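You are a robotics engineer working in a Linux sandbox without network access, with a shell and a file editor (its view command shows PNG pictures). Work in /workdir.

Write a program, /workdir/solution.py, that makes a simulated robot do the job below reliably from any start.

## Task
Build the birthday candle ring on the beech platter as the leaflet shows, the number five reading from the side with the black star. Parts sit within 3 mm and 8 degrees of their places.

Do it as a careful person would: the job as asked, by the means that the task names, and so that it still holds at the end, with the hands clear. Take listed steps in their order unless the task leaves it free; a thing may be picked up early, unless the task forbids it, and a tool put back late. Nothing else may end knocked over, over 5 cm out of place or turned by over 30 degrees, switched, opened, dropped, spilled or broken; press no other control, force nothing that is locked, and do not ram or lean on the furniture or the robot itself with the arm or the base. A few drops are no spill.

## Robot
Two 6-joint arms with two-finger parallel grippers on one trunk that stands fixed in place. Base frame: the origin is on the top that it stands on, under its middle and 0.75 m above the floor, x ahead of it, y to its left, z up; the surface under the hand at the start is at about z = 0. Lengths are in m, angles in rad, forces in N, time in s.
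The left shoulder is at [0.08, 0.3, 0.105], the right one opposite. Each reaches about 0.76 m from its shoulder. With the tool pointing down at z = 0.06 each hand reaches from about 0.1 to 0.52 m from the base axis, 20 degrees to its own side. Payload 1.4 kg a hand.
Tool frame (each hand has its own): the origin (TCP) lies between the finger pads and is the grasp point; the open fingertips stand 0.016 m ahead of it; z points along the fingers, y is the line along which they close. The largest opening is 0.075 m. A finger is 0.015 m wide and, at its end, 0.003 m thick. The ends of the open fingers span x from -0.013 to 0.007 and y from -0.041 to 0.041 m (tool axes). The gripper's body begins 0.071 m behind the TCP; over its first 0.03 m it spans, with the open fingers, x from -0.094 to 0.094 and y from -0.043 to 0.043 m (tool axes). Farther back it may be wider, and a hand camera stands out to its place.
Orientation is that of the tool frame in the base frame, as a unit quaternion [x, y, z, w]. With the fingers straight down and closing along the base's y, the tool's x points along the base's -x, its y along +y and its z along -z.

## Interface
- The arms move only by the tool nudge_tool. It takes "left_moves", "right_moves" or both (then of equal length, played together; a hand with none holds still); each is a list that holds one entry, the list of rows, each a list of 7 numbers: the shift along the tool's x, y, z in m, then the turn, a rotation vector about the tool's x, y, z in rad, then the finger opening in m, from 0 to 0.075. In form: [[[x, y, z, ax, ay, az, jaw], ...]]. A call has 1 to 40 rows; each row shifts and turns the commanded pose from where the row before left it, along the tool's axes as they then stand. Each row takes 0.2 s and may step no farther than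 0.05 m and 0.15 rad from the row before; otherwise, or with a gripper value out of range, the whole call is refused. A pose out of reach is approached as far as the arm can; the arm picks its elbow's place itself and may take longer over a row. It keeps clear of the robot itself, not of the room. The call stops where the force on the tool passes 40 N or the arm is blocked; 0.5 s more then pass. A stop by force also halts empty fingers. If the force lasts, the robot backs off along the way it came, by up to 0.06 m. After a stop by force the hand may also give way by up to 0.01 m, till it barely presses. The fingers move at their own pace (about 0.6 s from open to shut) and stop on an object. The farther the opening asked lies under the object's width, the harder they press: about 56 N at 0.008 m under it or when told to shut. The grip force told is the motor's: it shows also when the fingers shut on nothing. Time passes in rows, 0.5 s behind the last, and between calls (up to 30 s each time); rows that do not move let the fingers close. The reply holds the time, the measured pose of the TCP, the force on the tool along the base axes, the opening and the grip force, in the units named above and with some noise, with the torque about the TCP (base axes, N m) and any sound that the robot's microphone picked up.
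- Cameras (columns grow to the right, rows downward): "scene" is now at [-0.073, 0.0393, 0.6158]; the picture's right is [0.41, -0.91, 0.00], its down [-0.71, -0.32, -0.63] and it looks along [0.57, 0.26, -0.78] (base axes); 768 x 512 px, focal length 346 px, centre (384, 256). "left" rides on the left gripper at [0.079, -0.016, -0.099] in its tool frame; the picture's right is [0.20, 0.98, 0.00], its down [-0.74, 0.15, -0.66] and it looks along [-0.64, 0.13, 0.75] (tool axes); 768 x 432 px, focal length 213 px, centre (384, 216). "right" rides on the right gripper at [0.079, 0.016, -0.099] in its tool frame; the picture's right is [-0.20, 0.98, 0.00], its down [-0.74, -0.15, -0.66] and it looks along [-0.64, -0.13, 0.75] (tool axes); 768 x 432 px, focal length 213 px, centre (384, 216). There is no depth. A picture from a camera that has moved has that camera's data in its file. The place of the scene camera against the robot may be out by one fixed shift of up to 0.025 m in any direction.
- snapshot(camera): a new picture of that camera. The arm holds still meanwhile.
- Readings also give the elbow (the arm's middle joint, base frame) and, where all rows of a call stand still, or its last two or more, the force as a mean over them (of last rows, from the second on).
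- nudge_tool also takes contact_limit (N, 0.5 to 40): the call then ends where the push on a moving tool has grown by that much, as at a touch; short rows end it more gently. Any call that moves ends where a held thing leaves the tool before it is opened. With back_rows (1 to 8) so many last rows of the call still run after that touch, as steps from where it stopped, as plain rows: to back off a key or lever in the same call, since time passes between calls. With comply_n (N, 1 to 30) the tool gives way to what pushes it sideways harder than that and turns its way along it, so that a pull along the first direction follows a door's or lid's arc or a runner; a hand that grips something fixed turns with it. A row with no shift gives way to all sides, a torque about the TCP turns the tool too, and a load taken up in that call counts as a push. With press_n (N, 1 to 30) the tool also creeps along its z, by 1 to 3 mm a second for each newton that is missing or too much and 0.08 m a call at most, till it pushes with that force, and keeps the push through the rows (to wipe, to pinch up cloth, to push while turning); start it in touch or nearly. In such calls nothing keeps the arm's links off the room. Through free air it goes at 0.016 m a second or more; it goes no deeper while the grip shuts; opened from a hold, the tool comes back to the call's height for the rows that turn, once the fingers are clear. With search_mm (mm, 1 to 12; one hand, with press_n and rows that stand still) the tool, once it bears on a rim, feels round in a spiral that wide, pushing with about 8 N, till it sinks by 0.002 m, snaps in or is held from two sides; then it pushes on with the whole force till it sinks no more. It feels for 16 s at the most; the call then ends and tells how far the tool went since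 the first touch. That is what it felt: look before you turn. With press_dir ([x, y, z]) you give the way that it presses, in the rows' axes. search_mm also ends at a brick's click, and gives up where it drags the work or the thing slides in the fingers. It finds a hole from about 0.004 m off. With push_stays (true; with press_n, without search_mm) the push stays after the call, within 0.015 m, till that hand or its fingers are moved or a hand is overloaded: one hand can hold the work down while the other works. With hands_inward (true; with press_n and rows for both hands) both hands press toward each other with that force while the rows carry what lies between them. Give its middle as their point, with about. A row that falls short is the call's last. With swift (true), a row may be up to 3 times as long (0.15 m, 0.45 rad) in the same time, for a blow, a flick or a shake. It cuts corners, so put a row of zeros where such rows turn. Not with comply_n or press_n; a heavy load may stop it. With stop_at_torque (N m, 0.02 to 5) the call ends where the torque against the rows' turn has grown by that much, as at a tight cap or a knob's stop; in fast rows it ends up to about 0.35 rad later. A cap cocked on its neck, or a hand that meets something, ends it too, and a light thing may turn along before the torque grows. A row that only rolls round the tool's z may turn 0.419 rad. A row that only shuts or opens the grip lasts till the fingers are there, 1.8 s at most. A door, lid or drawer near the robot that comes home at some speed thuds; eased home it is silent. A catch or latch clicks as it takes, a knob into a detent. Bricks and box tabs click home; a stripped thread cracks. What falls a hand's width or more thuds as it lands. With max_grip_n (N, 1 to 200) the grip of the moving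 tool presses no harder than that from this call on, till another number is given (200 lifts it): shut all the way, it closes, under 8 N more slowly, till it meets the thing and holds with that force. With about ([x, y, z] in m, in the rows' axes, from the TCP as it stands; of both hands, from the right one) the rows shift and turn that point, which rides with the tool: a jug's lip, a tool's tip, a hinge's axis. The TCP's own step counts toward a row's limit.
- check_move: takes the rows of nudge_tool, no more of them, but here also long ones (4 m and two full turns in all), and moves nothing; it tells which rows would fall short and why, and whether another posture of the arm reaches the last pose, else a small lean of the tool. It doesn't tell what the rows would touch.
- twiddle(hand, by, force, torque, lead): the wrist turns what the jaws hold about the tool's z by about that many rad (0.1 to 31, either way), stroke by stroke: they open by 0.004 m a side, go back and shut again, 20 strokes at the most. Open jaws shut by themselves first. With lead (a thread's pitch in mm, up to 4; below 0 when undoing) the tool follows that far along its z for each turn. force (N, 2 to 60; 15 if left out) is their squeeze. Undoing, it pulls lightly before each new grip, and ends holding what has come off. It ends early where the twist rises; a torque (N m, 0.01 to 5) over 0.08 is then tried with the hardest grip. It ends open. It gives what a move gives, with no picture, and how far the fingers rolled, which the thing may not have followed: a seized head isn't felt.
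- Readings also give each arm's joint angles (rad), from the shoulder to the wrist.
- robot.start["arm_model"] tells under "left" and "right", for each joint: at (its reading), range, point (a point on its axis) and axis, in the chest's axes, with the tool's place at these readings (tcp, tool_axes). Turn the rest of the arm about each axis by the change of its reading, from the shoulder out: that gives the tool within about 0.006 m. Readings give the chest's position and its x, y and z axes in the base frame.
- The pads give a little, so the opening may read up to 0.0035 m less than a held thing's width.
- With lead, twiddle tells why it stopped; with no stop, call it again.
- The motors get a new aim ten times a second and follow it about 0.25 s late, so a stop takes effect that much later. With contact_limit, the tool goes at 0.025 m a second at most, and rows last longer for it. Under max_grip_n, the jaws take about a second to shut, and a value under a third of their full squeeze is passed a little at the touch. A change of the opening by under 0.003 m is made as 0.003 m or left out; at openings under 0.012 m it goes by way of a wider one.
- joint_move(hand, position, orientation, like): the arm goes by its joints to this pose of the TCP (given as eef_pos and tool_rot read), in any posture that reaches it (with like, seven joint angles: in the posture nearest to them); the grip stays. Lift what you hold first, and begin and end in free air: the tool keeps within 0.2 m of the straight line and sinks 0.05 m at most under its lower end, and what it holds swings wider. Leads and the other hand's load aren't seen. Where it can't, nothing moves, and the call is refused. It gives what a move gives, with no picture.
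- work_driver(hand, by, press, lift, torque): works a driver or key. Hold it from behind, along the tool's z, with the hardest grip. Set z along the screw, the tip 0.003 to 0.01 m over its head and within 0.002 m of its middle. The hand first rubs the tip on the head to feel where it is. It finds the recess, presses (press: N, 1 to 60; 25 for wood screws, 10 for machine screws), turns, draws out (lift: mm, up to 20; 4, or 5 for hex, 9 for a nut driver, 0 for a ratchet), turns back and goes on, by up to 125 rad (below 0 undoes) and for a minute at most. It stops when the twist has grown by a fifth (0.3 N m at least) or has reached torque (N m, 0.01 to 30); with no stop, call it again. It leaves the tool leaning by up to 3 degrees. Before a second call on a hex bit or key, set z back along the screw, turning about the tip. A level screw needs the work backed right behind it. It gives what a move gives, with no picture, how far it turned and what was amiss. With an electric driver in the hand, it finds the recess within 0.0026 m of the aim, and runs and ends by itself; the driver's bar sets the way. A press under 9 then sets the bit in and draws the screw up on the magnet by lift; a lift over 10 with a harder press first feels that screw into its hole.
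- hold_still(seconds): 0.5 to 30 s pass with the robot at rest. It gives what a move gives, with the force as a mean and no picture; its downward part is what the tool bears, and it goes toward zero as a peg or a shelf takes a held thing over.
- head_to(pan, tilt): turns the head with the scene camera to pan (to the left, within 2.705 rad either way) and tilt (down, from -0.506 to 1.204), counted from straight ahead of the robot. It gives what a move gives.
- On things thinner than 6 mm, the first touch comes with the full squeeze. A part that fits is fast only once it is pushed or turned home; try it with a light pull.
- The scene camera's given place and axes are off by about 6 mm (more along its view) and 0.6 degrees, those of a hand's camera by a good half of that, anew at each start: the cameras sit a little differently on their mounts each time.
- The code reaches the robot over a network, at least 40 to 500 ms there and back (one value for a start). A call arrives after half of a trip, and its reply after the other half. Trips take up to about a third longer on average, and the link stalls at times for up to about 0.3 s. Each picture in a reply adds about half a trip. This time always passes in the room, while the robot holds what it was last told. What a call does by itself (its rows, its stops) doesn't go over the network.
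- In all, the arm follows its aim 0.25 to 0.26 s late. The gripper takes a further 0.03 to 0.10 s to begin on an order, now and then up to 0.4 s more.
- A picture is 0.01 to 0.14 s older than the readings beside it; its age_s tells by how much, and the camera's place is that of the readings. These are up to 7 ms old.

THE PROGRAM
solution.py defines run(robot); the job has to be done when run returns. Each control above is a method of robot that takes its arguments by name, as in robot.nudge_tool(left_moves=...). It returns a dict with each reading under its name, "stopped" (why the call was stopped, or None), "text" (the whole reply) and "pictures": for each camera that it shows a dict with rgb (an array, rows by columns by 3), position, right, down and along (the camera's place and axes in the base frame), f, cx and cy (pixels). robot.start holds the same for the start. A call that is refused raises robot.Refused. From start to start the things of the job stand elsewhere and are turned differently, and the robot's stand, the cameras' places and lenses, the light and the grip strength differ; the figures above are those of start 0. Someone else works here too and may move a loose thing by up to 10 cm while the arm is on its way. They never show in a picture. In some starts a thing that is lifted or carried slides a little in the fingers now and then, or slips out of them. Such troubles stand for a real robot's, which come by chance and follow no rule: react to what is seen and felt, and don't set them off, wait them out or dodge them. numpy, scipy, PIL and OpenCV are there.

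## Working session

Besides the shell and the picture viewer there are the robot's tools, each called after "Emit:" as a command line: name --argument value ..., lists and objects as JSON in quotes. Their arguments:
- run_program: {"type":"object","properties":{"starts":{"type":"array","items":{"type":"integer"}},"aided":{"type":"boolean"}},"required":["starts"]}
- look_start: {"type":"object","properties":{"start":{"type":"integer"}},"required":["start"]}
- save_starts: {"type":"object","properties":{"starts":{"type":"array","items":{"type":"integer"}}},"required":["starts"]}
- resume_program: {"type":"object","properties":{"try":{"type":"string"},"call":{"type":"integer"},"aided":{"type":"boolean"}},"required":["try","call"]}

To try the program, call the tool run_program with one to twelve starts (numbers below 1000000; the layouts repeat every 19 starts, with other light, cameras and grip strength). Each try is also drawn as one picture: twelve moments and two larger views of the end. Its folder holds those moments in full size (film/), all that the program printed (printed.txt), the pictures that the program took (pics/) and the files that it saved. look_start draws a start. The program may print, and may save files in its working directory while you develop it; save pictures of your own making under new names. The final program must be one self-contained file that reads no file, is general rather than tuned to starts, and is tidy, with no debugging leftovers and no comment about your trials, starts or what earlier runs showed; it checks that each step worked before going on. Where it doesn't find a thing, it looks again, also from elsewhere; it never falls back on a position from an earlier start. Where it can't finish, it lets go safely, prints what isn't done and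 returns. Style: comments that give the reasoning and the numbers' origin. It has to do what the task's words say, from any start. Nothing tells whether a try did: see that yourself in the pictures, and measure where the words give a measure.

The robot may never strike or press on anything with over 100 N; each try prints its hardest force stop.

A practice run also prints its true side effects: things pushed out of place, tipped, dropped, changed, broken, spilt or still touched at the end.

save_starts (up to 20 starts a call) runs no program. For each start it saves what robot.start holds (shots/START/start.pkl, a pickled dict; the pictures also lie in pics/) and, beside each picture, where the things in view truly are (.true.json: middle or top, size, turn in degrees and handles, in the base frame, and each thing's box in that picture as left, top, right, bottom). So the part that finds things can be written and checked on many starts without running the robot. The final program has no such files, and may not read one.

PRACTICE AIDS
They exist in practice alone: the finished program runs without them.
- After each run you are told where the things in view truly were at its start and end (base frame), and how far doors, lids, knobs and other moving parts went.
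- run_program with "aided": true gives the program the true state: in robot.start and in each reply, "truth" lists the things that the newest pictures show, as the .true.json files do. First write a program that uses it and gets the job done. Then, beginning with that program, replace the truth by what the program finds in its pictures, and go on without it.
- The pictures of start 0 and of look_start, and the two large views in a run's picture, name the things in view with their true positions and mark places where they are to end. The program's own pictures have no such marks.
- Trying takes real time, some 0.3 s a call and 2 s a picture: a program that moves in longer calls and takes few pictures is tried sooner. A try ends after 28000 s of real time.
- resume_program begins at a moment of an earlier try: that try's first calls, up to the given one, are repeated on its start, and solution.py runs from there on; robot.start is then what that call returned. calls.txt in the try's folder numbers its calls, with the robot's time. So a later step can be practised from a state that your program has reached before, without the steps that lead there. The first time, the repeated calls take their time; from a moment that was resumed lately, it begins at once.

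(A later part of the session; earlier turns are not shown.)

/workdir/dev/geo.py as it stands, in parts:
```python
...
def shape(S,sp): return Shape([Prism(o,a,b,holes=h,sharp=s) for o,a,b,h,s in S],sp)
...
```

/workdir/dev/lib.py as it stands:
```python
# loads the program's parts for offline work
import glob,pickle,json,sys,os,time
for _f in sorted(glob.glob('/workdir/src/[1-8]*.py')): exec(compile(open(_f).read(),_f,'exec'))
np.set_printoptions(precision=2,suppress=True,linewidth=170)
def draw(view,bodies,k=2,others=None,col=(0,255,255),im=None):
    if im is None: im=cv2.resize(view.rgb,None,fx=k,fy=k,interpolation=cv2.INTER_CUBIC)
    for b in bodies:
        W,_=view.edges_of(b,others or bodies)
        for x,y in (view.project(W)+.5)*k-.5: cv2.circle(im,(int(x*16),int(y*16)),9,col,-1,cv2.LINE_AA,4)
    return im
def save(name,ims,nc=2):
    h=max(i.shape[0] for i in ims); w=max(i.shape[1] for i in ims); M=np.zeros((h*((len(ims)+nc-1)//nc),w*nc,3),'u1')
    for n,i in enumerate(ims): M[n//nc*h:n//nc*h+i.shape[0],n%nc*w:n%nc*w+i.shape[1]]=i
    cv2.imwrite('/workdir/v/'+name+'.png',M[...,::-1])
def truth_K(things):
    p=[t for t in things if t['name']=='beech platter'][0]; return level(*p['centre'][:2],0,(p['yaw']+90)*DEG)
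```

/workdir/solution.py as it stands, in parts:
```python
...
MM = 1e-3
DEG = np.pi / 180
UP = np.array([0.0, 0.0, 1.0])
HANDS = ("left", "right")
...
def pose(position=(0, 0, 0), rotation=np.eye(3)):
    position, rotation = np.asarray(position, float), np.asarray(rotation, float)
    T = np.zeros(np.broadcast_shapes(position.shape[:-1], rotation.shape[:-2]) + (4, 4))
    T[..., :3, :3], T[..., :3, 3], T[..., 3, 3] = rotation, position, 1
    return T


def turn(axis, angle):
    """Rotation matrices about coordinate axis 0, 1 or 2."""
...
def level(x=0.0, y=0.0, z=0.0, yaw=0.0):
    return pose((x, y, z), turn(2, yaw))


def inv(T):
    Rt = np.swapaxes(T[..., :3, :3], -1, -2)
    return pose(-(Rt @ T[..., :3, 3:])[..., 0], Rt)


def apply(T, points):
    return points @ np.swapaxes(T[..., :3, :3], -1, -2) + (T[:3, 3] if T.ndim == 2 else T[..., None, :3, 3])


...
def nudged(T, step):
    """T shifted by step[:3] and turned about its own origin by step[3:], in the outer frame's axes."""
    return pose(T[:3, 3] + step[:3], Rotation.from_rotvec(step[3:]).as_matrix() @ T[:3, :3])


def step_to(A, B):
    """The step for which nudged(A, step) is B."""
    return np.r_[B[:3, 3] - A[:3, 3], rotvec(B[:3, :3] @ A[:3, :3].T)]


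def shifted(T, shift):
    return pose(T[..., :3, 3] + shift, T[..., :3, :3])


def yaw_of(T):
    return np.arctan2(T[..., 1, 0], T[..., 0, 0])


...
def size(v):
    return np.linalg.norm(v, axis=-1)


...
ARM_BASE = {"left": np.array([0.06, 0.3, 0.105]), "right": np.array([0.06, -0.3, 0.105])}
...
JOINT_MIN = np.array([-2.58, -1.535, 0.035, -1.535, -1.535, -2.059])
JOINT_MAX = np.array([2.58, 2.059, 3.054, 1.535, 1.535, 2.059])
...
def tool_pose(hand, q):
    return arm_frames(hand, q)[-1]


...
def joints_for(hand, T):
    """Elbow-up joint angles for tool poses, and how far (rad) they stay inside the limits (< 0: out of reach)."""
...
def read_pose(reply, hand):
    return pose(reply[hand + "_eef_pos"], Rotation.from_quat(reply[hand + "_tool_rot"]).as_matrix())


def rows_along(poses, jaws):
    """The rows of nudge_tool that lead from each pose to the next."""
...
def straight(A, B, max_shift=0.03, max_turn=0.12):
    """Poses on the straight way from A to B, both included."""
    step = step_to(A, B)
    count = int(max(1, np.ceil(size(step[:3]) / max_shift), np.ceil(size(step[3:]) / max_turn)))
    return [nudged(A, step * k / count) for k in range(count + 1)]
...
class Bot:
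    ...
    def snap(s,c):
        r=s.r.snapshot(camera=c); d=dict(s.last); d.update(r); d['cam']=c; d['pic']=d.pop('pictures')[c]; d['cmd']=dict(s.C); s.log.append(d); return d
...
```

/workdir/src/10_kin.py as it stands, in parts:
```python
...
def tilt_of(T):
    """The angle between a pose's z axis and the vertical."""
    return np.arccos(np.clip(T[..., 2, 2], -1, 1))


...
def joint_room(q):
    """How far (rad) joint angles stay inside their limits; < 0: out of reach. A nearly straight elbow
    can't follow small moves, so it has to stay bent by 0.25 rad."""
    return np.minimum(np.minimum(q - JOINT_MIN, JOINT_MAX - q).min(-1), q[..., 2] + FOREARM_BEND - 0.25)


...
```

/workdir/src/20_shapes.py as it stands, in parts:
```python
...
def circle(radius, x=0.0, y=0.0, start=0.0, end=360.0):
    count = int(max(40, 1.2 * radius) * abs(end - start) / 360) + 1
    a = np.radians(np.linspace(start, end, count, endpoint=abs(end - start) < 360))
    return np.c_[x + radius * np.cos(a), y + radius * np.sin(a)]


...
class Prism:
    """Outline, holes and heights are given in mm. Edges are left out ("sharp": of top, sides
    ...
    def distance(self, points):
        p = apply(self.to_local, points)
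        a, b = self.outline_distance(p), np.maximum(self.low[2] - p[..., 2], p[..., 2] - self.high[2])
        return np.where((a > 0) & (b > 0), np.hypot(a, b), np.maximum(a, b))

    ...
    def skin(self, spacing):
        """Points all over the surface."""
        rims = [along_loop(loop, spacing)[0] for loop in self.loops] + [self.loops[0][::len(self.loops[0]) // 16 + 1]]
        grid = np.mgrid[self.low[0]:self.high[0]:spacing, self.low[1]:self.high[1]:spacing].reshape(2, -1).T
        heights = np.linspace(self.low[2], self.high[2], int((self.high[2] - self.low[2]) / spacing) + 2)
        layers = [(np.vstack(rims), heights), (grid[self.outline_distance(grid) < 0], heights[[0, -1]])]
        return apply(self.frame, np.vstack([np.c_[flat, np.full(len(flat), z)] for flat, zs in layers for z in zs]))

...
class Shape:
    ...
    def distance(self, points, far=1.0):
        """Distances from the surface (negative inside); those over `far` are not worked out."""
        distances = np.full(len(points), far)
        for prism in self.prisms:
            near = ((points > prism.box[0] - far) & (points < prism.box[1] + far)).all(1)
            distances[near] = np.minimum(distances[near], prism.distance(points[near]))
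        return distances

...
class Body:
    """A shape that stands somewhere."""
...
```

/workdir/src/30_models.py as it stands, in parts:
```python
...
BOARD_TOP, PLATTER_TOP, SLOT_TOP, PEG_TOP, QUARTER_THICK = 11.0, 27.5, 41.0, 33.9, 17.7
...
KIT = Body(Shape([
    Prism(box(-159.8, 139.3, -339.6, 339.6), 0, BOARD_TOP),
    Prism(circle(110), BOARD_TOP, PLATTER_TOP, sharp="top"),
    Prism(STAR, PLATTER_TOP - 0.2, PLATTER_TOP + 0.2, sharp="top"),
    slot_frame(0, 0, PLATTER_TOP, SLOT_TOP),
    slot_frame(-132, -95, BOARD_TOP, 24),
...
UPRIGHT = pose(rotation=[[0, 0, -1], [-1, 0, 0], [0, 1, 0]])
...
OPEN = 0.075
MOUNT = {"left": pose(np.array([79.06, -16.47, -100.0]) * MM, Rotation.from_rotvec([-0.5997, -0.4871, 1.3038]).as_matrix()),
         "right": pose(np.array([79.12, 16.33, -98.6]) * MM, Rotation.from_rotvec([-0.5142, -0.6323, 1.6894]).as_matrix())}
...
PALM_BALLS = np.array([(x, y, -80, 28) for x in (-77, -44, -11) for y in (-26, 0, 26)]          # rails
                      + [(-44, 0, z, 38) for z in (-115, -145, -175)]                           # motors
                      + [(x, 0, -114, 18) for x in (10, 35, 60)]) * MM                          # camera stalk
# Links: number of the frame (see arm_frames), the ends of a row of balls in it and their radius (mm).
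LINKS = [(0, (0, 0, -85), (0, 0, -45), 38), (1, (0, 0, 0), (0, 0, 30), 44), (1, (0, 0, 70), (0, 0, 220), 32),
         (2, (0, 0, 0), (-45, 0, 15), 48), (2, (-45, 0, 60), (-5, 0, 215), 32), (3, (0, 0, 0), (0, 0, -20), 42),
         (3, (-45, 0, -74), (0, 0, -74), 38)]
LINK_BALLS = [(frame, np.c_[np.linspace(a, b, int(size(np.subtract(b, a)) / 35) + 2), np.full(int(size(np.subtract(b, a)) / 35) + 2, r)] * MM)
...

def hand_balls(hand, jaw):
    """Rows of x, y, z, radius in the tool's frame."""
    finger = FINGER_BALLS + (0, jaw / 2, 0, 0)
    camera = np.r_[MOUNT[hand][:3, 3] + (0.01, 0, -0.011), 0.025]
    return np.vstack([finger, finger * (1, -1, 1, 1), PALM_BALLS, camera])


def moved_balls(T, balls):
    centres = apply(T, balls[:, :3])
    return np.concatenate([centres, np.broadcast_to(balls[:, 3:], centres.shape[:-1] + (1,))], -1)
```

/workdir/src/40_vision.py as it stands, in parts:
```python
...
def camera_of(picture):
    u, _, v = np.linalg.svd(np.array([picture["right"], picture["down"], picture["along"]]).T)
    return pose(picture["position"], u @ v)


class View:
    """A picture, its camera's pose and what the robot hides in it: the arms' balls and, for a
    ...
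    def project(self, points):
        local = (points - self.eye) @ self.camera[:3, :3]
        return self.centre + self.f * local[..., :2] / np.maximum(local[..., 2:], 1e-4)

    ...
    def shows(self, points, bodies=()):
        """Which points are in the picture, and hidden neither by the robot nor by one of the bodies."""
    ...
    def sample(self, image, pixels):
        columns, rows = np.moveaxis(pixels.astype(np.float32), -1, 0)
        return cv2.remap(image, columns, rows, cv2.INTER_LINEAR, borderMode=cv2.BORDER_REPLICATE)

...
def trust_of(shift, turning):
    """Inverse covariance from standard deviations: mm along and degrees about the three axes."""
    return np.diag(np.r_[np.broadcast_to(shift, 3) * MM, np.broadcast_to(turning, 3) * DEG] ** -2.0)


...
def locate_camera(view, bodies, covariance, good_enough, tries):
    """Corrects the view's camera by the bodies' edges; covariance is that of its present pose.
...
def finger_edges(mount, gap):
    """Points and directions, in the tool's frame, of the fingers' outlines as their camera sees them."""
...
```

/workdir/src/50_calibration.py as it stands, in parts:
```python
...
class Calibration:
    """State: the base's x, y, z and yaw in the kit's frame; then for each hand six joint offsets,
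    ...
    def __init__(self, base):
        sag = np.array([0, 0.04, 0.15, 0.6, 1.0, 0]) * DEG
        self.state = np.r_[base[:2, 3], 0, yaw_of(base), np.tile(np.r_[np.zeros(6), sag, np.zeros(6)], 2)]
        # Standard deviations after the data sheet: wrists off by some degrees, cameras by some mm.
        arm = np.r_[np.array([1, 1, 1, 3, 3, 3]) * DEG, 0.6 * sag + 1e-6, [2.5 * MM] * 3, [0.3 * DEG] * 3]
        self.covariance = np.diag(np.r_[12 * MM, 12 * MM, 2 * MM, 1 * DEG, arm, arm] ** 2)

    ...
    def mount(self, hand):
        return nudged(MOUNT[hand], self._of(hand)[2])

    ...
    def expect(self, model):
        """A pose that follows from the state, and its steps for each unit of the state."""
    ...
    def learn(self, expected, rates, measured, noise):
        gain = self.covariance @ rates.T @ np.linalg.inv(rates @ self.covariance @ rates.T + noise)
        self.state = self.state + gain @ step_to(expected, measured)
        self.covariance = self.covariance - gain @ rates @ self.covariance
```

View /workdir/v/a.png

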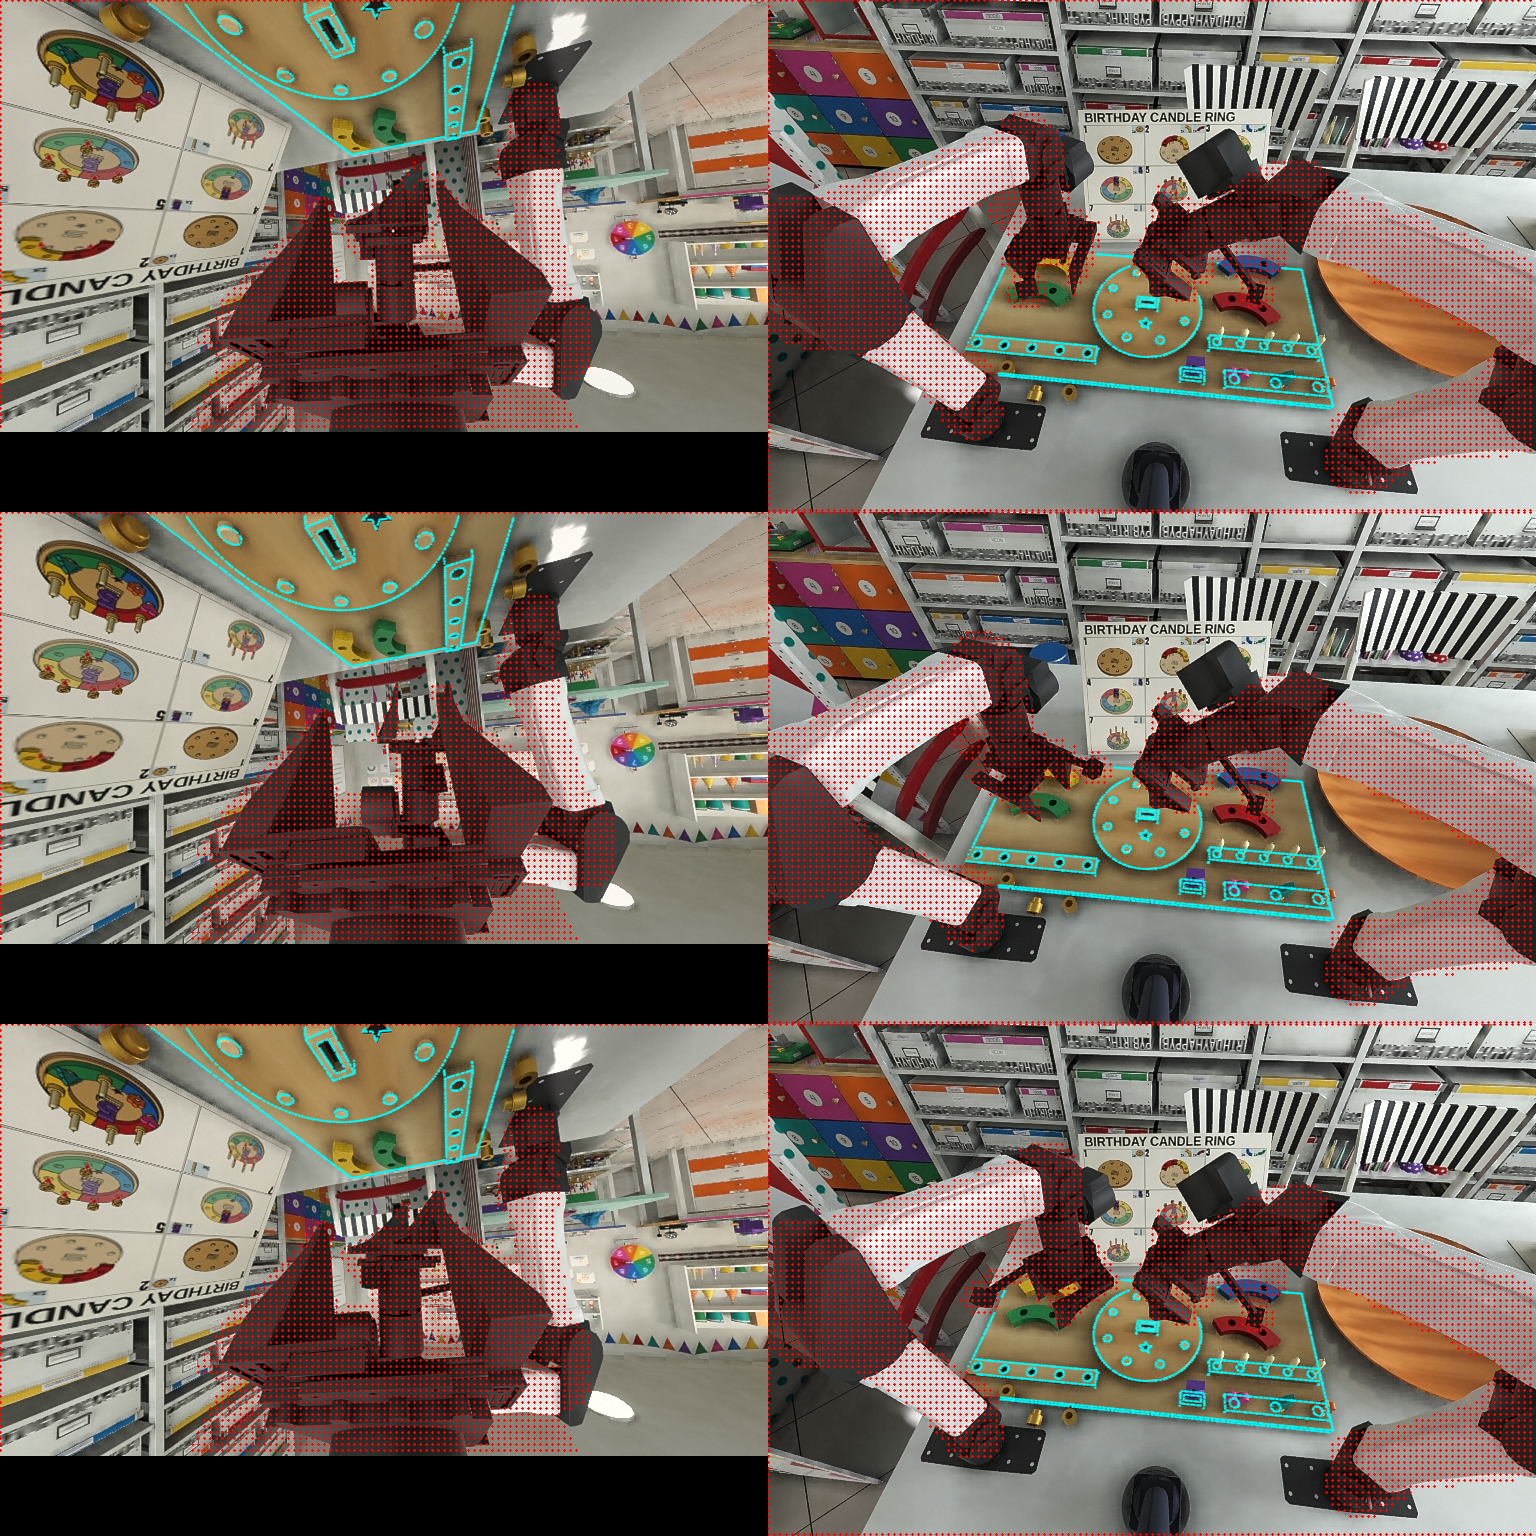

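```bash
cd /workdir; python3 - <<'E'
s=open('src/30_models.py').read()
a=s.index('# Links: number'); b=s.index('def hand_balls')
s=s[:a]+'''

def ball_row(start, end, radius):
    centres = np.linspace(start, end, int(size(np.subtract(end, start)) / 35) + 2)
    return np.c_[centres, np.full(len(centres), radius)] * MM


# Balls in the frames of arm_frames: column, upper arm, forearm and wrist.
LINK_BALLS = [ball_row((0, 0, -85), (0, 0, -50), 38),
              np.r_[ball_row((0, 0, 0), (0, 0, 25), 44), ball_row((0, 0, 70), (0, 0, 220), 32)],
              np.r_[ball_row((0, 0, 0), (-60, 0, 10), 48), ball_row((-47, 0, 60), (-9, 0, 215), 35)],
              np.r_[ball_row((0, 0, 0), (0, 0, -25), 42), ball_row((55, 0, -74), (0, 0, -74), 42)]]
# In the base's frame: the plates under the arms and the foot and pole of the head.
STAND = Shape([Prism(box(23, 97, 200, 400), 0, 6), Prism(box(23, 97, -400, -200), 0, 6),
               Prism(circle(55, -10, 0), 0, 700)], spacing=0.02)


'''+s[b:]
s=s.replace("for x in (10, 35, 60)]) * MM                          # camera stalk\n\n\n\n","for x in (10, 35, 60)]) * MM                          # camera stalk\n\n\n")
s+='''

def pair_clearance(a, b):
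    """The least gap between two sets of balls; the first may be a stack of sets."""
    squares = (a[..., :3] ** 2).sum(-1)[..., None] + (b[..., :3] ** 2).sum(-1)[..., None, :]
    squares = squares - 2 * a[..., :3] @ np.swapaxes(b[..., :3], -1, -2)
    return (np.sqrt(np.maximum(squares, 0)) - a[..., 3:] - b[..., None, :, 3]).min((-1, -2))
'''
open('src/30_models.py','w').write(s)
E
cat > src/60_arm.py <<'E'


# ======================================================================================
# Moving an arm
# ======================================================================================

class Trouble(Exception):
    """A step didn't go as planned; the part is looked for and tried again."""


FAR = 0.02              # more room than this is as good as any
ROOM_ON_THE_WAY = 0.012  # the tool trails its command, which cuts corners by about this much
JOINT_SPARE = 0.05      # rad that plans keep from the limits, for corrections
PARKED = {"left": np.array([1.6, -0.25, 1.5, 1.48, 0, 0]), "right": np.array([-1.6, -0.25, 1.5, 1.48, 0, 0])}


class Arm:
    """Every move is reckoned from the pose that was last read. The command differs from that by no more
    than friction holds back (1 to 2 mm), so errors don't add up, whatever a stop has done to the command."""

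    def __init__(self, cell, hand):
        self.cell, self.hand, self.calibration = cell, hand, cell.calibration
        self.jaw, self.held, self.grip = OPEN, None, None   # grip: the held part's pose in the tool's frame
        self.trim = np.zeros(6)   # what the last picture showed beyond the calibration; holds nearby only
        self.pictures = 0

    def read(self, reply):
        self.q = joints_for(self.hand, read_pose(reply, self.hand))
        self.gap, self.force = reply[self.hand + "_finger_gap"], np.array(reply[self.hand + "_contact_force"])

    @property
    def tool(self):
        return nudged(self.calibration.frames(self.hand, self.q)[-1], self.trim)

    def joints(self, T):
        return self.calibration.joints(self.hand, T)

    def balls(self, q, jaw, load=None):
        """The links' balls and the hand's, with those of a load (given in the tool's frame), at joint angles q."""
        frames, hand = self.calibration.frames(self.hand, q), hand_balls(self.hand, jaw)
        links = [moved_balls(frame, balls) for frame, balls in zip(frames, LINK_BALLS)]
        return links, moved_balls(frames[-1], hand if load is None else np.r_[load, hand])

    def load(self):
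        if self.held:
            points = apply(self.grip, self.held.kind.skin[::12])
            return np.c_[points, np.full(len(points), 1 * MM)]

    def clearance(self, q, jaw, bodies, load=None, other=None):
        """The room that is left at each row of joint angles; other: the other arm's joint angles."""
        links, hand = self.balls(q, jaw, load)
        moving = np.concatenate([links[2], links[3], hand], 1)
        coarse = np.concatenate([hand[:, :-len(PALM_BALLS) - 1:10], hand[:, -len(PALM_BALLS) - 1:]], 1)
        partner = self.cell.other(self)
        others, other_hand = partner.balls(partner.q if other is None else other, partner.jaw)
        others = np.vstack([*others, other_hand[::10], other_hand[-len(PALM_BALLS) - 1:]])
        return np.min([self.cell.clearance(moving, bodies),
                       pair_clearance(coarse, np.concatenate(links[:2], 1)) + 0.005,
                       pair_clearance(np.concatenate([*links[1:], coarse], 1), others) - 0.01], axis=0)

    def send(self, poses, **options):
        """Runs through poses as the robot reads them, from where the tool is. Returns why it stopped, if it did."""
        rows = rows_along([tool_pose(self.hand, self.q), *poses], self.jaw)
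        for k in range(0, len(rows), 40):
            reply = self.cell.call("nudge_tool", **{self.hand + "_moves": [rows[k:k + 40]]}, **options)
            if reply["stopped"]:
                return reply["stopped"]

    def set_jaw(self, opening, **options):
        self.jaw = float(np.clip(opening, 0, OPEN))
        self.send([tool_pose(self.hand, self.q)] * 3, **options)

    def slide(self, T, pace=0.012, **options):
        """Straight to the true pose T, at `pace` metres a row."""
        goal = self.joints(nudged(T, -self.trim))
        if joint_room(goal) < 0.005:
            raise Trouble("out of reach")
        return self.send(straight(tool_pose(self.hand, self.q), tool_pose(self.hand, goal), pace, 0.08)[1:], **options)

    def settle(self, T, within=0.5 * MM, point=np.zeros(3)):
        """Brings the tool to T, correcting for friction until `point` (in its frame) is where it should be."""
        for _ in range(5):
            if size((apply(T, point) - apply(self.tool, point)) * (1, 1, 0.5)) < within \
                    and size(step_to(self.tool, T)[3:]) < 1 * DEG:
                return
            if self.slide(T):
                raise Trouble("the hand met something")

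    def raised(self, q, lift):
        """Joint angles with the tool higher up; where the wrist can't keep it as steep, it tips outward."""
        up = joints_for(self.hand, shifted(tool_pose(self.hand, q), lift * UP))
        return np.clip(up, JOINT_MIN + JOINT_SPARE, JOINT_MAX - JOINT_SPARE) if lift else q

    def path(self, stops, pace):
        """Joint angles on straight lines between the stops, close enough for rows of nudge_tool."""
        legs = []
        for a, b in zip(stops, stops[1:]):
            poses = tool_pose(self.hand, np.linspace(a, b, 9))
            steps = np.array([step_to(A, B) for A, B in zip(poses, poses[1:])])
            count = 8 * max(size(steps[:, :3]).max() / pace, size(steps[:, 3:]).max() / (4 * pace))
            legs.append(np.linspace(a, b, int(count) + 2)[1:])
        return np.vstack(legs)

    def route(self, goal):
        """Stops on a free way to the goal: the lowest arc that is clear, else a detour by a random posture."""
        bodies, load, rng = self.cell.obstacles(), self.load(), np.random.default_rng(0)
        ends = self.clearance(np.array([self.q, goal]), self.jaw, bodies, load) - 1 * MM
        lifts = sorted(((a, b) for a in (0, 0.025, 0.05, 0.08, 0.12) for b in (0, 0.025, 0.05, 0.08, 0.12)), key=sum)
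        for k in range(len(lifts) + 120):
            a, b = lifts[k] if k < len(lifts) else rng.uniform(0, 0.1, 2)
            vias = [self.raised(self.q, a), self.raised(goal, b)]
            if k >= len(lifts):
                middle = (self.q + goal + PARKED[self.hand] * (0, 2, 2, 2, 0, 0)) / (2, 4, 4, 4, 4, 2)
                vias.insert(1, np.clip(middle + rng.normal(0, 0.3, 6), JOINT_MIN + 0.1, JOINT_MAX - 0.1))
            stops = [self.q, *vias, goal]
            path = self.path(stops, 0.012)
            tips = tool_pose(self.hand, path)[:, :3, 3]
            # Next to the ends there may be little room, but it has to grow on the way.
            needed = np.minimum(ends[0] + 0.12 * size(tips - tips[0]), ends[1] + 0.12 * size(tips - tips[-1]))
            if joint_room(np.array(vias)).min() > 0 and \
                    (self.clearance(path, self.jaw, bodies, load) >= np.minimum(needed, ROOM_ON_THE_WAY)).all():
                return stops
        raise Trouble("no free way")

    def travel(self, goal):
        if np.abs(goal - self.q).max() < 0.02:
            return
        stops = self.route(goal)
        self.trim = np.zeros(6)
        stopped = self.send(tool_pose(self.hand, self.path(stops, 0.024)))
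        miss = step_to(tool_pose(self.hand, self.q), tool_pose(self.hand, goal))
        if stopped or size(miss[:3]) > 0.015 or size(miss[3:]) > 5 * DEG:
            raise Trouble(f"the {self.hand} arm didn't get there ({stopped})")
E
cat > src/65_cell.py <<'E'


# ======================================================================================
# The workplace: what is known of it, and looking at it
# ======================================================================================

# The leaflet leans back by 30 degrees. In its frame u runs to the right and v up the sheet (mm).
LEANING = pose(rotation=turn(1, 30 * DEG)) @ UPRIGHT
LEAFLET = Shape([Prism(box(-210, 210, 0, 308), -60, 0, frame=LEANING)], spacing=0.02)
# Beside the board stand a chair (left) and a bowl (right); the hand stays above both.
SURROUNDINGS = Body(Shape([Prism(box(-330, 500, 425, 800), 0, 140), Prism(box(-150, 400, -800, -385), 0, 70)],
                          spacing=0.05), np.eye(4))
TALLEST = 0.095          # a candle in its rack, with the wick
ARM_NOISE = np.linalg.inv(trust_of(0.8, 0.3))   # what the calibration leaves unexplained from pose to pose
# Where parts may lie: on and around the board.
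GROUND = np.mgrid[-0.28:0.2:0.04, -0.38:0.4:0.04, 0.02:0.03].reshape(3, -1).T


def board_in(view):
    """The board's pose, but for a half turn: the wood-coloured rectangle in a top view made from the picture."""
    cell, corner = 0.005, np.array([-0.2, -0.8])
    ground = np.concatenate([np.stack(np.mgrid[:200, :380], -1) * cell + corner, np.full((200, 380, 1), BOARD_TOP * MM)], -1)
    red, green, blue = np.moveaxis(np.log(view.sample(view.rgb, view.project(ground)) + 4.0), -1, 0)
    seen = view.shows(ground.reshape(-1, 3)).reshape(red.shape)
    warm, yellow = (c - np.median(c[seen]) for c in (red - green, green - blue))   # most of the room is grey
    wood = (warm > 0.05) & (warm < 0.4) & (yellow > 0.2) & (yellow < 0.9)
    votes, best = (np.where(wood, 1.0, -0.5) * seen).astype(np.float32), None
    offsets = np.stack(np.mgrid[-80:81, -80:81], -1) * cell
    half, middle = (KIT.shape.high - KIT.shape.low)[:2] / 2, KIT.shape.middle * (1, 1, 0)
    for yaw in np.arange(-90, 90, 2) * DEG:
        outside = (np.abs(offsets @ turn(2, yaw)[:2, :2]) - half).max(-1)
        scores = cv2.filter2D(votes, -1, np.where(outside < 0, 1.0, -1.0 * (outside < 0.03)), borderType=cv2.BORDER_CONSTANT)
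        if best is None or scores.max() > best[0]:
            best = scores.max(), corner + cell * np.array(np.unravel_index(scores.argmax(), scores.shape)), yaw
    return [level(*best[1], 0, best[2] + half_turn) @ pose(-middle) for half_turn in (0, np.pi)]


class Cell:
    def __init__(self, robot):
        self.robot, self.calibration = robot, Calibration(np.eye(4))
        self.arms = [Arm(self, hand) for hand in HANDS]
        self.parts, self.floor = [], TALLEST   # until the parts are found, the hands stay above them all
        self.leaflet = None
        self.rng = np.random.default_rng(0)
        for arm in self.arms:
            arm.read(robot.start)

    def other(self, arm):
        return self.arms[arm is self.arms[0]]

    def call(self, control, **arguments):
        reply = getattr(self.robot, control)(**arguments)
        for arm in self.arms:
            arm.read(reply)
            if arm.held:
                arm.held.pose = arm.tool @ arm.grip
        return reply

    def bodies(self):
        return [KIT, *self.parts]

    def obstacles(self, *without):
        held = [arm.held for arm in self.arms]
        fixed = [KIT, SURROUNDINGS, self.leaflet, Body(STAND, self.calibration.base())]
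        return [body for body in fixed + self.parts if body not in without and body not in held]

    def clearance(self, balls, bodies):
        """The room left by each of a stack of sets of balls."""
        centres, radii = balls[..., :3].reshape(-1, 3), balls[..., 3].ravel()
        room = np.minimum(centres[:, 2] - radii - self.floor, FAR)
        for body in bodies:
            corners = apply(body.pose, np.array(np.meshgrid(*zip(body.shape.low, body.shape.high))).reshape(3, -1).T)
            near = np.flatnonzero(centres[:, 2] - radii < corners[:, 2].max() + FAR)
            for axis in (1, 0):
                beyond = np.abs(centres[near, axis] - corners[:, axis].mean()) - np.ptp(corners[:, axis]) / 2
                near = near[beyond < radii[near] + FAR]
            if len(near):
                room[near] = np.minimum(room[near], body.distance(centres[near], radii[near].max() + FAR) - radii[near])
        return room.reshape(balls.shape[:-1]).min(-1)

    def robot_balls(self, looking=None):
        """What hides things from the head's camera, or from that of the arm `looking`."""
        balls = []
        for arm in self.arms:
            links, hand = arm.balls(arm.q, arm.gap)
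            balls += links[:3] if arm is looking else [*links, hand[::6] + (0, 0, 0, 0.004), hand[-len(PALM_BALLS) - 1:]]
        return np.vstack(balls)

    def find_kit(self):
        """Folds both arms away from the table, then finds the board with the head's camera, turning the head if need be."""
        for arm in self.arms:
            folded = PARKED[arm.hand] * (0, 1, 1, 1, 1, 1)
            arm.send(tool_pose(arm.hand, arm.path([arm.q, folded, PARKED[arm.hand]], 0.024)))
        for pan in (None, 0.0, 0.8, -0.8):
            if pan is not None:
                self.call("head_to", pan=pan, tilt=1.0)
            picture = self.robot.snapshot(camera="scene")["pictures"]["scene"]
            camera, balls, found = camera_of(picture), self.robot_balls(), []
            for board in board_in(View(picture, camera, balls)):
                view = View(picture, inv(board) @ camera, moved_balls(inv(board), balls))
                found.append((locate_camera(view, [KIT], np.linalg.inv(trust_of(12, 1)), 0.6, 12), view))
            fit, view = max(found, key=lambda pair: pair[0].support)
            if fit.support > 0.42 and fit.count > 300:
                base = view.camera @ inv(camera)
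                self.calibration.state[:4] = *base[:2, 3], 0, yaw_of(base)
                return view
        raise Trouble("the board with the platter isn't to be seen")

    def look_from_head(self):
        picture = self.robot.snapshot(camera="scene")["pictures"]["scene"]
        view = View(picture, self.calibration.base() @ camera_of(picture), self.robot_balls())
        fit = locate_camera(view, self.bodies(), np.linalg.inv(trust_of(12, 0.8)), 0.55, 20)
        return view if fit.support > 0.4 else None

    def look(self, arm):
        """A picture from the arm's camera, with that camera located. It trims the arm's pose and calibration."""
        picture = self.robot.snapshot(camera=arm.hand)["pictures"][arm.hand]
        calibration = self.calibration
        arm.q = joints_for(arm.hand, camera_of(picture) @ inv(MOUNT[arm.hand]))
        expected, rates = calibration.expect(lambda: calibration.camera(arm.hand, arm.q))
        view = View(picture, expected, self.robot_balls(arm), calibration.mount(arm.hand), arm.gap)
        standing = [body for body in self.bodies() if body is not arm.held]
        known = arm.pictures > 2
        fit = locate_camera(view, standing, rates @ calibration.covariance @ rates.T + 4 * ARM_NOISE,
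                            0.45 if known else 0.62, 8 if known else 30)
        view.located = fit.support > 0.35 and fit.count > 150
        if view.located:
            calibration.learn(expected, rates, fit.pose, ARM_NOISE + 9 * np.linalg.inv(fit.information + np.eye(6)))
            arm.pictures += 1
            if known:
                arm.trim = step_to(calibration.frames(arm.hand, arm.q)[-1], view.camera @ inv(calibration.mount(arm.hand)))
        else:
            view.camera = nudged(calibration.frames(arm.hand, arm.q)[-1], arm.trim) @ calibration.mount(arm.hand)
        view.mount = calibration.mount(arm.hand)
        return view

    def learn_mount(self, arm, views):
        """The fingers' outlines show how the camera sits on the hand."""
        nominal, calibration = MOUNT[arm.hand], self.calibration
        sights = [(View({"rgb": v.rgb, "f": v.f, "cx": v.centre[0] + 0.5, "cy": v.centre[1] + 0.5}, nominal),
                   *finger_edges(nominal, v.gap)) for v in views]
        fit = Fit(sights, nominal, nominal, trust_of(3, 0.3) * len(views), (6, 5, 4, 3) + FINE)
        if fit.support > 0.4:
            expected, rates = calibration.expect(lambda: calibration.mount(arm.hand))
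            noise = np.linalg.inv(fit.information / len(views) + np.eye(6)) + np.linalg.inv(trust_of(0.2, 0.03))
            calibration.learn(expected, rates, nominal @ inv(fit.pose) @ nominal, noise)
        return fit

    def look_at(self, arm, points, weights):
        """Takes the arm to where its camera sees the most of the weighted points, from near by and with
        enough of the kit in the picture to locate it, and looks."""
        q = self.rng.uniform((-2, -0.9, 0.9, 0.5, -0.7, -1.9), (2, 1.0, 2.6, 1.48, 0.7, 1.9), (6000, 6))
        tools = self.calibration.frames(arm.hand, q)[-1]
        usable = (tools[:, 2, 3] > 0.1) & (tools[:, 2, 3] < 0.22) & (tilt_of(tools) > 130 * DEG)
        q, cameras = q[usable], inv(tools[usable] @ MOUNT[arm.hand])

        def sharpness(points):
            """1 for a point that is seen from 0.25 m or less, falling off beyond; 0 behind the hand or outside."""
            x, y, z = np.moveaxis(apply(cameras, points), -1, 0)
            seen = (np.abs(x) < 1.5 * z) & (np.abs(y) < 0.9 * z) & ((y < -0.25 * z) | (np.abs(x) > 0.85 * z))
            return seen * np.minimum(0.25 / size(np.stack([x, y, z], -1)), 1) ** 2

        merit = sharpness(points) @ weights * np.minimum(sharpness(KIT.shape.points[::60]).mean(1) / 0.3, 1) ** 2
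        q = q[np.argsort(-merit * (1 - 0.05 * np.abs(q - arm.q).max(1)))[:150]]
        for goal in q[arm.clearance(q, arm.jaw, self.obstacles(), arm.load()) > 0.015][:3]:
            try:
                arm.travel(goal)
                return self.look(arm)
            except Trouble:
                continue
        raise Trouble("no place to look from")
E
cat > dev/survey_run.py <<'E'

import pickle,io,contextlib,time,traceback
def run(robot):
    with contextlib.redirect_stdout(open('out.txt','w')):
        try: go(robot)
        except Exception: print(traceback.format_exc())
def go(robot):
    np.set_printoptions(precision=2,suppress=True,linewidth=170)
    truth=list(robot.start.get('truth',[])); snap=robot.snapshot
    class R:
        start=robot.start
        def __getattr__(s,n): return getattr(robot,n)
        def snapshot(s,**k):
            r=snap(**k); truth.extend(r.get('truth',[])); return r
    t=time.process_time()
    cell=Cell(R()); views=[cell.find_kit()]; print('kit',cell.calibration.state[:4]*1e3,'true',inv(level(*truth[0]['centre'][:2],0,(truth[0]['yaw']+90)*DEG))[:2,3]*1e3,time.process_time()-t)
    cell.leaflet=Body(LEAFLET,level(.17,-.065))
    arm=min(cell.arms,key=lambda a:size(apply(cell.calibration.base(),ARM_BASE[a.hand])))
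    w=np.ones(len(GROUND))
    for i in range(8):
        t=time.process_time()
        v=cell.look_at(arm,GROUND,w); views.append(v)
        seen=v.shows(GROUND); w*=1-.8*seen*np.minimum(.25/size(GROUND-v.eye),1)**2
        print(i,arm.q,v.located,arm.trim[:3]*1e3,arm.trim[3:]/DEG,w.mean(),w.max(),time.process_time()-t)
        if i==2: f=cell.learn_mount(arm,views[1:]); print('mount',f.support,cell.calibration._of(arm.hand)[2]*1e3)
    print(cell.calibration.state[:4]*1e3,cell.calibration._of(arm.hand)/[[DEG],[DEG],[MM]])
    arm.travel(PARKED[arm.hand]*[-.9,1,1,1,1,1]); views.append(cell.look_from_head())
    pickle.dump(dict(views=[{k:x for k,x in vars(v).items() if k!='image'} for v in views if v],truth=truth,state=cell.calibration.state),open('survey.pkl','wb'))
E
cat src/[1-6]*.py dev/survey_run.py > solution.py; python3 - <<'E'
exec(open('/workdir/dev/lib.py').read())
print(tool_pose('left',PARKED['left']))
class R: pass
ims=[]
for s in range(0,19):
    r=R(); r.start=pickle.load(open(f'/workdir/shots/{s}/start.pkl','rb')); c=Cell(r); pic=r.start['pictures']['scene']; t=time.time()
    B=board_in(View(pic,camera_of(pic),c.robot_balls()))[0]; K=truth_K(json.load(open(f'/workdir/shots/{s}/pics/000_scene.true.json'))['things'])
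    view=View(pic,inv(B)@camera_of(pic),moved_balls(inv(B),c.robot_balls())); f=locate_camera(view,[KIT],np.linalg.inv(trust_of(12,1)),.6,12)
    B2=B@level(-.02,0,0,np.pi); v2=View(pic,inv(B2)@camera_of(pic),moved_balls(inv(B2),c.robot_balls())); f2=locate_camera(v2,[KIT],np.linalg.inv(trust_of(12,1)),.6,12)
    print(s,step_to(K,B)[[0,1,5]]*1e3,f.support,f2.support,f.count,step_to(K,camera_of(pic)@inv(view.camera))*1e3,round(time.time()-t,2))
E
```

```text
[[ 0.03 -1.   -0.01  0.05]
 [-0.92 -0.03  0.4   0.52]
 [-0.4   0.   -0.92  0.26]
 [ 0.    0.    0.    1.  ]]
0 [-2.76 20.36 17.45] 0.7181604064941032 0.42415884722332214 1029 [ 3.5  20.09 -6.44  6.75  0.08 18.07] 1.44
1 [ 0.25 20.    0.  ] 0.6515378362817411 0.419016512741412 678 [ 3.73 20.9   0.74  2.52 -8.22  1.46] 1.24
2 [-14.76   4.36  17.45] 0.6602965645982128 0.4614606481799494 977 [-10.14   4.31  -1.41   0.14  -5.87   8.93] 1.4
3 [  5.25 -15.     0.  ] 0.7109822945396407 0.45476128722583686 1093 [ 15.81 -13.23  -7.31   2.29  -3.19 -10.65] 1.29
4 [ -1.76  -8.36 -17.45] 0.7441194087928412 0.44550776158807964 1000 [  9.45  -7.59 -13.53  -4.28   6.65  -5.67] 1.46
5 [ 0.25 15.    0.  ] 0.7565771131642475 0.4650015878576899 711 [ 0.27 14.59  3.53  1.16 -6.82  3.78] 1.22
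6 [-4.76 19.64  0.  ] 0.677318916967615 0.4046273778657503 744 [ 2.71 23.02 -7.27 12.08  2.67  4.99] 1.35
7 [-19.75  20.     0.  ] 0.70943977274933 0.364528881426891 1018 [ -7.99  14.5  -19.25  -2.57   9.56  12.64] 1.32
8 [-14.75 -10.     0.  ] 0.6757531363902554 0.4293175597711167 726 [-11.08  -3.31  -3.93  -6.45   8.3   -2.07] 1.37
9 [-10.75 -23.   -17.45] 0.6913891189870808 0.41840601857302995 866 [ -5.47 -18.56  -1.92   1.09   0.16 -12.37] 1.21
10 [-19.75   5.     0.  ] 0.6696596926468765 0.3438110397390521 842 [ -5.23   6.05 -23.56 -12.11  12.65  -2.15] 1.34
11 [-13.76   9.36  17.45] 0.6373405155642803 0.40251750809218145 658 [-11.36   6.6    3.54   1.25   2.09  -8.7 ] 0.98
12 [-14.75 -16.     0.  ] 0.6687269401836813 0.46258952999791636 900 [-10.35 -12.99  -0.56  15.37   7.     1.98] 1.06
13 [  5.25 -20.     0.  ] 0.7242223602066938 0.44768812304885003 1042 [ 14.92  -9.71 -15.22  -1.03  -1.03   2.17] 1.12
14 [ 0.25 -5.    0.  ] 0.7410527633532953 0.4674274804772485 795 [ 7.94  1.78 -6.42  4.91  3.62  2.45] 1.24
15 [5.25 9.   0.  ] 0.7002423242815156 0.45078865264560475 702 [ 5.77 13.54  0.93 -1.39  0.63  3.  ] 0.94
16 [-19.75   0.     0.  ] 0.7392192361486247 0.46936961820251755 1089 [-13.79   3.49  -4.62  -3.11  -1.29   1.7 ] 1.04
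17 [-20.76  15.36  34.91] 0.7601885233518119 0.4658763362843279 822 [-19.03  13.58   1.43   1.84  -9.58  13.2 ] 1.1
18 [-14.75   0.     0.  ] 0.7308979319325465 0.4728895575985846 1003 [-8.77  1.97 -6.55  6.98 -2.69  8.04] 1.09
```

```bash
cd /workdir; sed -i 's/if fit.support > 0.42 and fit.count > 300/if fit.support > 0.53 and fit.count > 300/; s/return view if fit.support > 0.4 else None/return view if fit.support > 0.5 else None/' src/65_cell.py; sed -i 's/np.r_\[12 \* MM, 12 \* MM/np.r_[14 * MM, 14 * MM/' src/50_calibration.py; cat src/[1-6]*.py dev/survey_run.py > solution.py
```

```text
(no output)
```

Emit:
run_program --starts '[19,20]' --aided true

```text
start 19: the program ran to its end; ended at 55 s after 21 calls; force stops 0; side effects: none; picture: runs/008_start19/film.png
truly, at the start (base frame, m): beech platter middle [0.313, 0.155, 0.026], turned -89.0 degrees; red ring quarter middle [0.331, -0.079, 0.02], turned -89.0 degrees; yellow ring quarter middle [0.399, 0.392, 0.02], turned -89.0 degrees; green ring quarter middle [0.319, 0.39, 0.02], turned -89.0 degrees; blue ring quarter middle [0.411, -0.077, 0.02], turned -89.0 degrees; candle cup middle [0.195, 0.47, 0.024], turned -89.0 degrees; birthday candle middle [0.25, 0.014, 0.047], turned -89.0 degrees; candle cup middle [0.112, 0.478, 0.013], turned -76.0 degrees; birthday candle middle [0.251, -0.03, 0.047], turned -89.0 degrees; candle cup middle [0.135, 0.274, 0.013], turned 171.0 degrees; birthday candle middle [0.252, -0.074, 0.047], turned -89.0 degrees; birthday candle middle [0.253, -0.118, 0.047], turned -89.0 degrees; birthday candle middle [0.255, -0.162, 0.047], turned -89.0 degrees; heart figure middle [0.185, -0.018, 0.034], turned -89.0 degrees; tree figure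 middle [0.187, -0.091, 0.038], turned -89.0 degrees; flower figure middle [0.189, -0.164, 0.036], turned -89.0 degrees
truly, at the end (base frame, m): beech platter middle [0.313, 0.155, 0.026], turned -89.0 degrees; red ring quarter middle [0.331, -0.079, 0.02], turned -89.0 degrees; yellow ring quarter middle [0.399, 0.392, 0.02], turned -89.0 degrees; green ring quarter middle [0.319, 0.39, 0.02], turned -89.0 degrees; blue ring quarter middle [0.411, -0.077, 0.02], turned -89.0 degrees; candle cup middle [0.195, 0.47, 0.024], turned -89.0 degrees; birthday candle middle [0.25, 0.014, 0.047], turned -89.0 degrees; birthday candle middle [0.251, -0.03, 0.047], turned -89.0 degrees; candle cup middle [0.135, 0.274, 0.013], turned 171.0 degrees; birthday candle middle [0.252, -0.074, 0.047], turned -89.0 degrees; birthday candle middle [0.253, -0.118, 0.047], turned -89.0 degrees; birthday candle middle [0.255, -0.162, 0.047], turned -89.0 degrees; heart figure middle [0.185, -0.018, 0.034], turned -89.0 degrees; tree figure middle [0.187, -0.091, 0.038], turned -89.0 degrees; flower figure middle [0.189, -0.164, 0.036], turned -89.0 degrees; number five middle [0.493, -0.024, 0.025], turned 89.0 degrees

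start 20: the program ran to its end; ended at 61 s after 22 calls; force stops 0; side effects: none; picture: runs/008_start20/film.png
truly, at the start (base frame, m): beech platter middle [0.3, 0.445, 0.026], turned -90.0 degrees; red ring quarter middle [0.313, 0.21, 0.02], turned -90.0 degrees; yellow ring quarter middle [0.393, 0.68, 0.02], turned -90.0 degrees; green ring quarter middle [0.313, 0.68, 0.02], turned -90.0 degrees; blue ring quarter middle [0.393, 0.21, 0.02], turned -90.0 degrees; candle cup middle [0.127, 0.556, 0.013], turned 124.0 degrees; birthday candle middle [0.234, 0.305, 0.047], turned -90.0 degrees; candle cup middle [0.118, 0.796, 0.013], turned -156.0 degrees; birthday candle middle [0.234, 0.261, 0.047], turned -90.0 degrees; candle cup middle [0.113, 0.72, 0.013], turned -61.0 degrees; birthday candle middle [0.234, 0.217, 0.047], turned -90.0 degrees; candle cup middle [0.105, 0.602, 0.012], turned 91.0 degrees; birthday candle middle [0.234, 0.173, 0.047], turned -90.0 degrees; candle cup middle [0.145, 0.667, 0.024], turned 38.0 degrees; birthday candle middle [0.234, 0.129, 0.047], turned -90.0 degrees; heart figure middle [0.484, 0.168, 0.023], turned -44.0 degrees
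truly, at the end (base frame, m): beech platter middle [0.3, 0.445, 0.026], turned -90.0 degrees; red ring quarter middle [0.313, 0.21, 0.02], turned -90.0 degrees; yellow ring quarter middle [0.393, 0.68, 0.02], turned -90.0 degrees; green ring quarter middle [0.313, 0.68, 0.02], turned -90.0 degrees; blue ring quarter middle [0.393, 0.21, 0.02], turned -90.0 degrees; candle cup middle [0.127, 0.556, 0.013], turned 124.0 degrees; birthday candle middle [0.234, 0.305, 0.047], turned -90.0 degrees; candle cup middle [0.118, 0.796, 0.013], turned -156.0 degrees; birthday candle middle [0.234, 0.261, 0.047], turned -90.0 degrees; candle cup middle [0.113, 0.72, 0.013], turned -61.0 degrees; birthday candle middle [0.234, 0.217, 0.047], turned -90.0 degrees; candle cup middle [0.105, 0.602, 0.012], turned 91.0 degrees; candle cup middle [0.145, 0.667, 0.024], turned 38.0 degrees; tree figure middle [0.168, 0.202, 0.038], turned -90.0 degrees; flower figure middle [0.168, 0.129, 0.036], turned -90.0 degrees; number five middle [0.168, 0.35, 0.05], turned -90.0 degrees
```

```bash
cd /workdir; cat runs/008_start*/out.txt
```

```text
kit [-312.39 -147.33    0.    -26.86] true [-315.66 -149.51] 1.2963681399999998
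0 [-0.72 -0.78  2.42  0.82 -0.57 -0.71] False [0. 0. 0.] [0. 0. 0.] 0.7929741284087173 1.0 0.6309644529999998
1 [ 0.35 -0.69  2.27  1.13 -0.64 -1.04] True [0. 0. 0.] [0. 0. 0.] 0.6061982372657364 1.0 1.3800321650000003
2 [-0.47 -0.58  2.03  1.37  0.02  0.2 ] True [0. 0. 0.] [0. 0. 0.] 0.48276477045012384 1.0 1.2742576759999995
mount 0.8228144302390495 [ 1.72 -1.27  1.13  1.71  0.72 -1.51]
3 [-0.3  -0.57  2.15  1.29 -0.5   0.47] True [0. 0. 0.] [0. 0. 0.] 0.39997219769722714 1.0 1.2515029239999995
4 [-0.25 -0.56  2.15  1.39 -0.18  0.21] True [ 0.38 -0.01  0.05] [-0.04  0.03 -0.17] 0.3446872699358904 1.0 0.24095305899999975
5 [-0.64 -0.07  1.86  1.26 -0.3   0.94] True [0.65 0.67 0.14] [ 0.22 -0.21 -0.03] 0.2988245055761659 1.0 0.29049954700000047
6 [ 1.03 -0.48  2.09  1.47 -0.3  -1.4 ] True [-0.61 -0.01 -1.66] [-0.42  0.17  0.23] 0.2508853990997767 1.0 0.23515864600000036
7 [-1.42 -0.3   2.1   0.63  0.46  0.44] True [-1.14 -0.35  0.29] [ 0.22 -0.45  0.01] 0.20979204472567847 1.0 0.174027916
[-297.38 -152.64    0.4   -26.88] [[ 0.41 -0.17 -0.01  4.39  0.94 -3.56]
 [ 0.    0.04  0.13  0.58  0.88  0.  ]
 [ 1.9  -1.11  1.19  2.92 -2.15 -0.4 ]]
kit [-306.64 -463.43    0.     -0.42] true [-300. -445.] 0.9790474239999999
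0 [ 0.51 -0.38  2.01  1.29 -0.   -0.56] True [0. 0. 0.] [0. 0. 0.] 0.7431128361245655 1.0 1.6329348309999998
1 [ 0.03 -0.24  2.01  1.46 -0.12 -0.07] True [0. 0. 0.] [0. 0. 0.] 0.5930985019534554 1.0 0.23619676099999998
2 [ 1.32 -0.54  2.15  1.12 -0.67 -0.93] True [0. 0. 0.] [0. 0. 0.] 0.4890217395659384 1.0 0.20343929099999958
mount 0.9331426536729993 [ 2.03 -0.19  0.15  2.05 -3.5  -0.27]
3 [ 1.22 -0.4   2.05  1.42 -0.35 -1.56] True [-0.32 -0.66 -0.42] [-0.03 -0.16  0.08] 0.41390558840259606 1.0 0.2139152059999998
4 [ 0.67 -0.78  2.22  1.46 -0.58 -1.74] True [-1.34  0.01  0.68] [ 0.41 -0.51 -0.  ] 0.37567480577737933 1.0 0.16313766499999982
5 [ 0.86 -0.83  2.39  1.24 -0.33  1.76] True [-0.38  0.34  0.58] [ 0.26 -0.33  0.04] 0.31965035897324884 1.0 0.24804798999999988
6 [ 1.41  0.09  1.92  1.24 -0.69  1.55] True [ 0.52 -1.52 -0.33] [-0.38 -0.24 -0.29] 0.26070177001502715 1.0 0.2041947740000003
7 [ 1.56 -0.63  2.29  0.95 -0.62 -0.87] True [ 0.13 -0.56 -0.49] [-0.23 -0.07  0.27] 0.21547073013615636 1.0 0.17699606499999998
[-307.66 -446.36   -0.05   -4.26] [[-0.27 -0.1  -0.85 -1.11  1.61  0.13]
 [ 0.    0.08  0.12  0.73  0.82  0.  ]
 [ 1.56 -0.33 -0.23  1.21  1.17 -1.12]]
```

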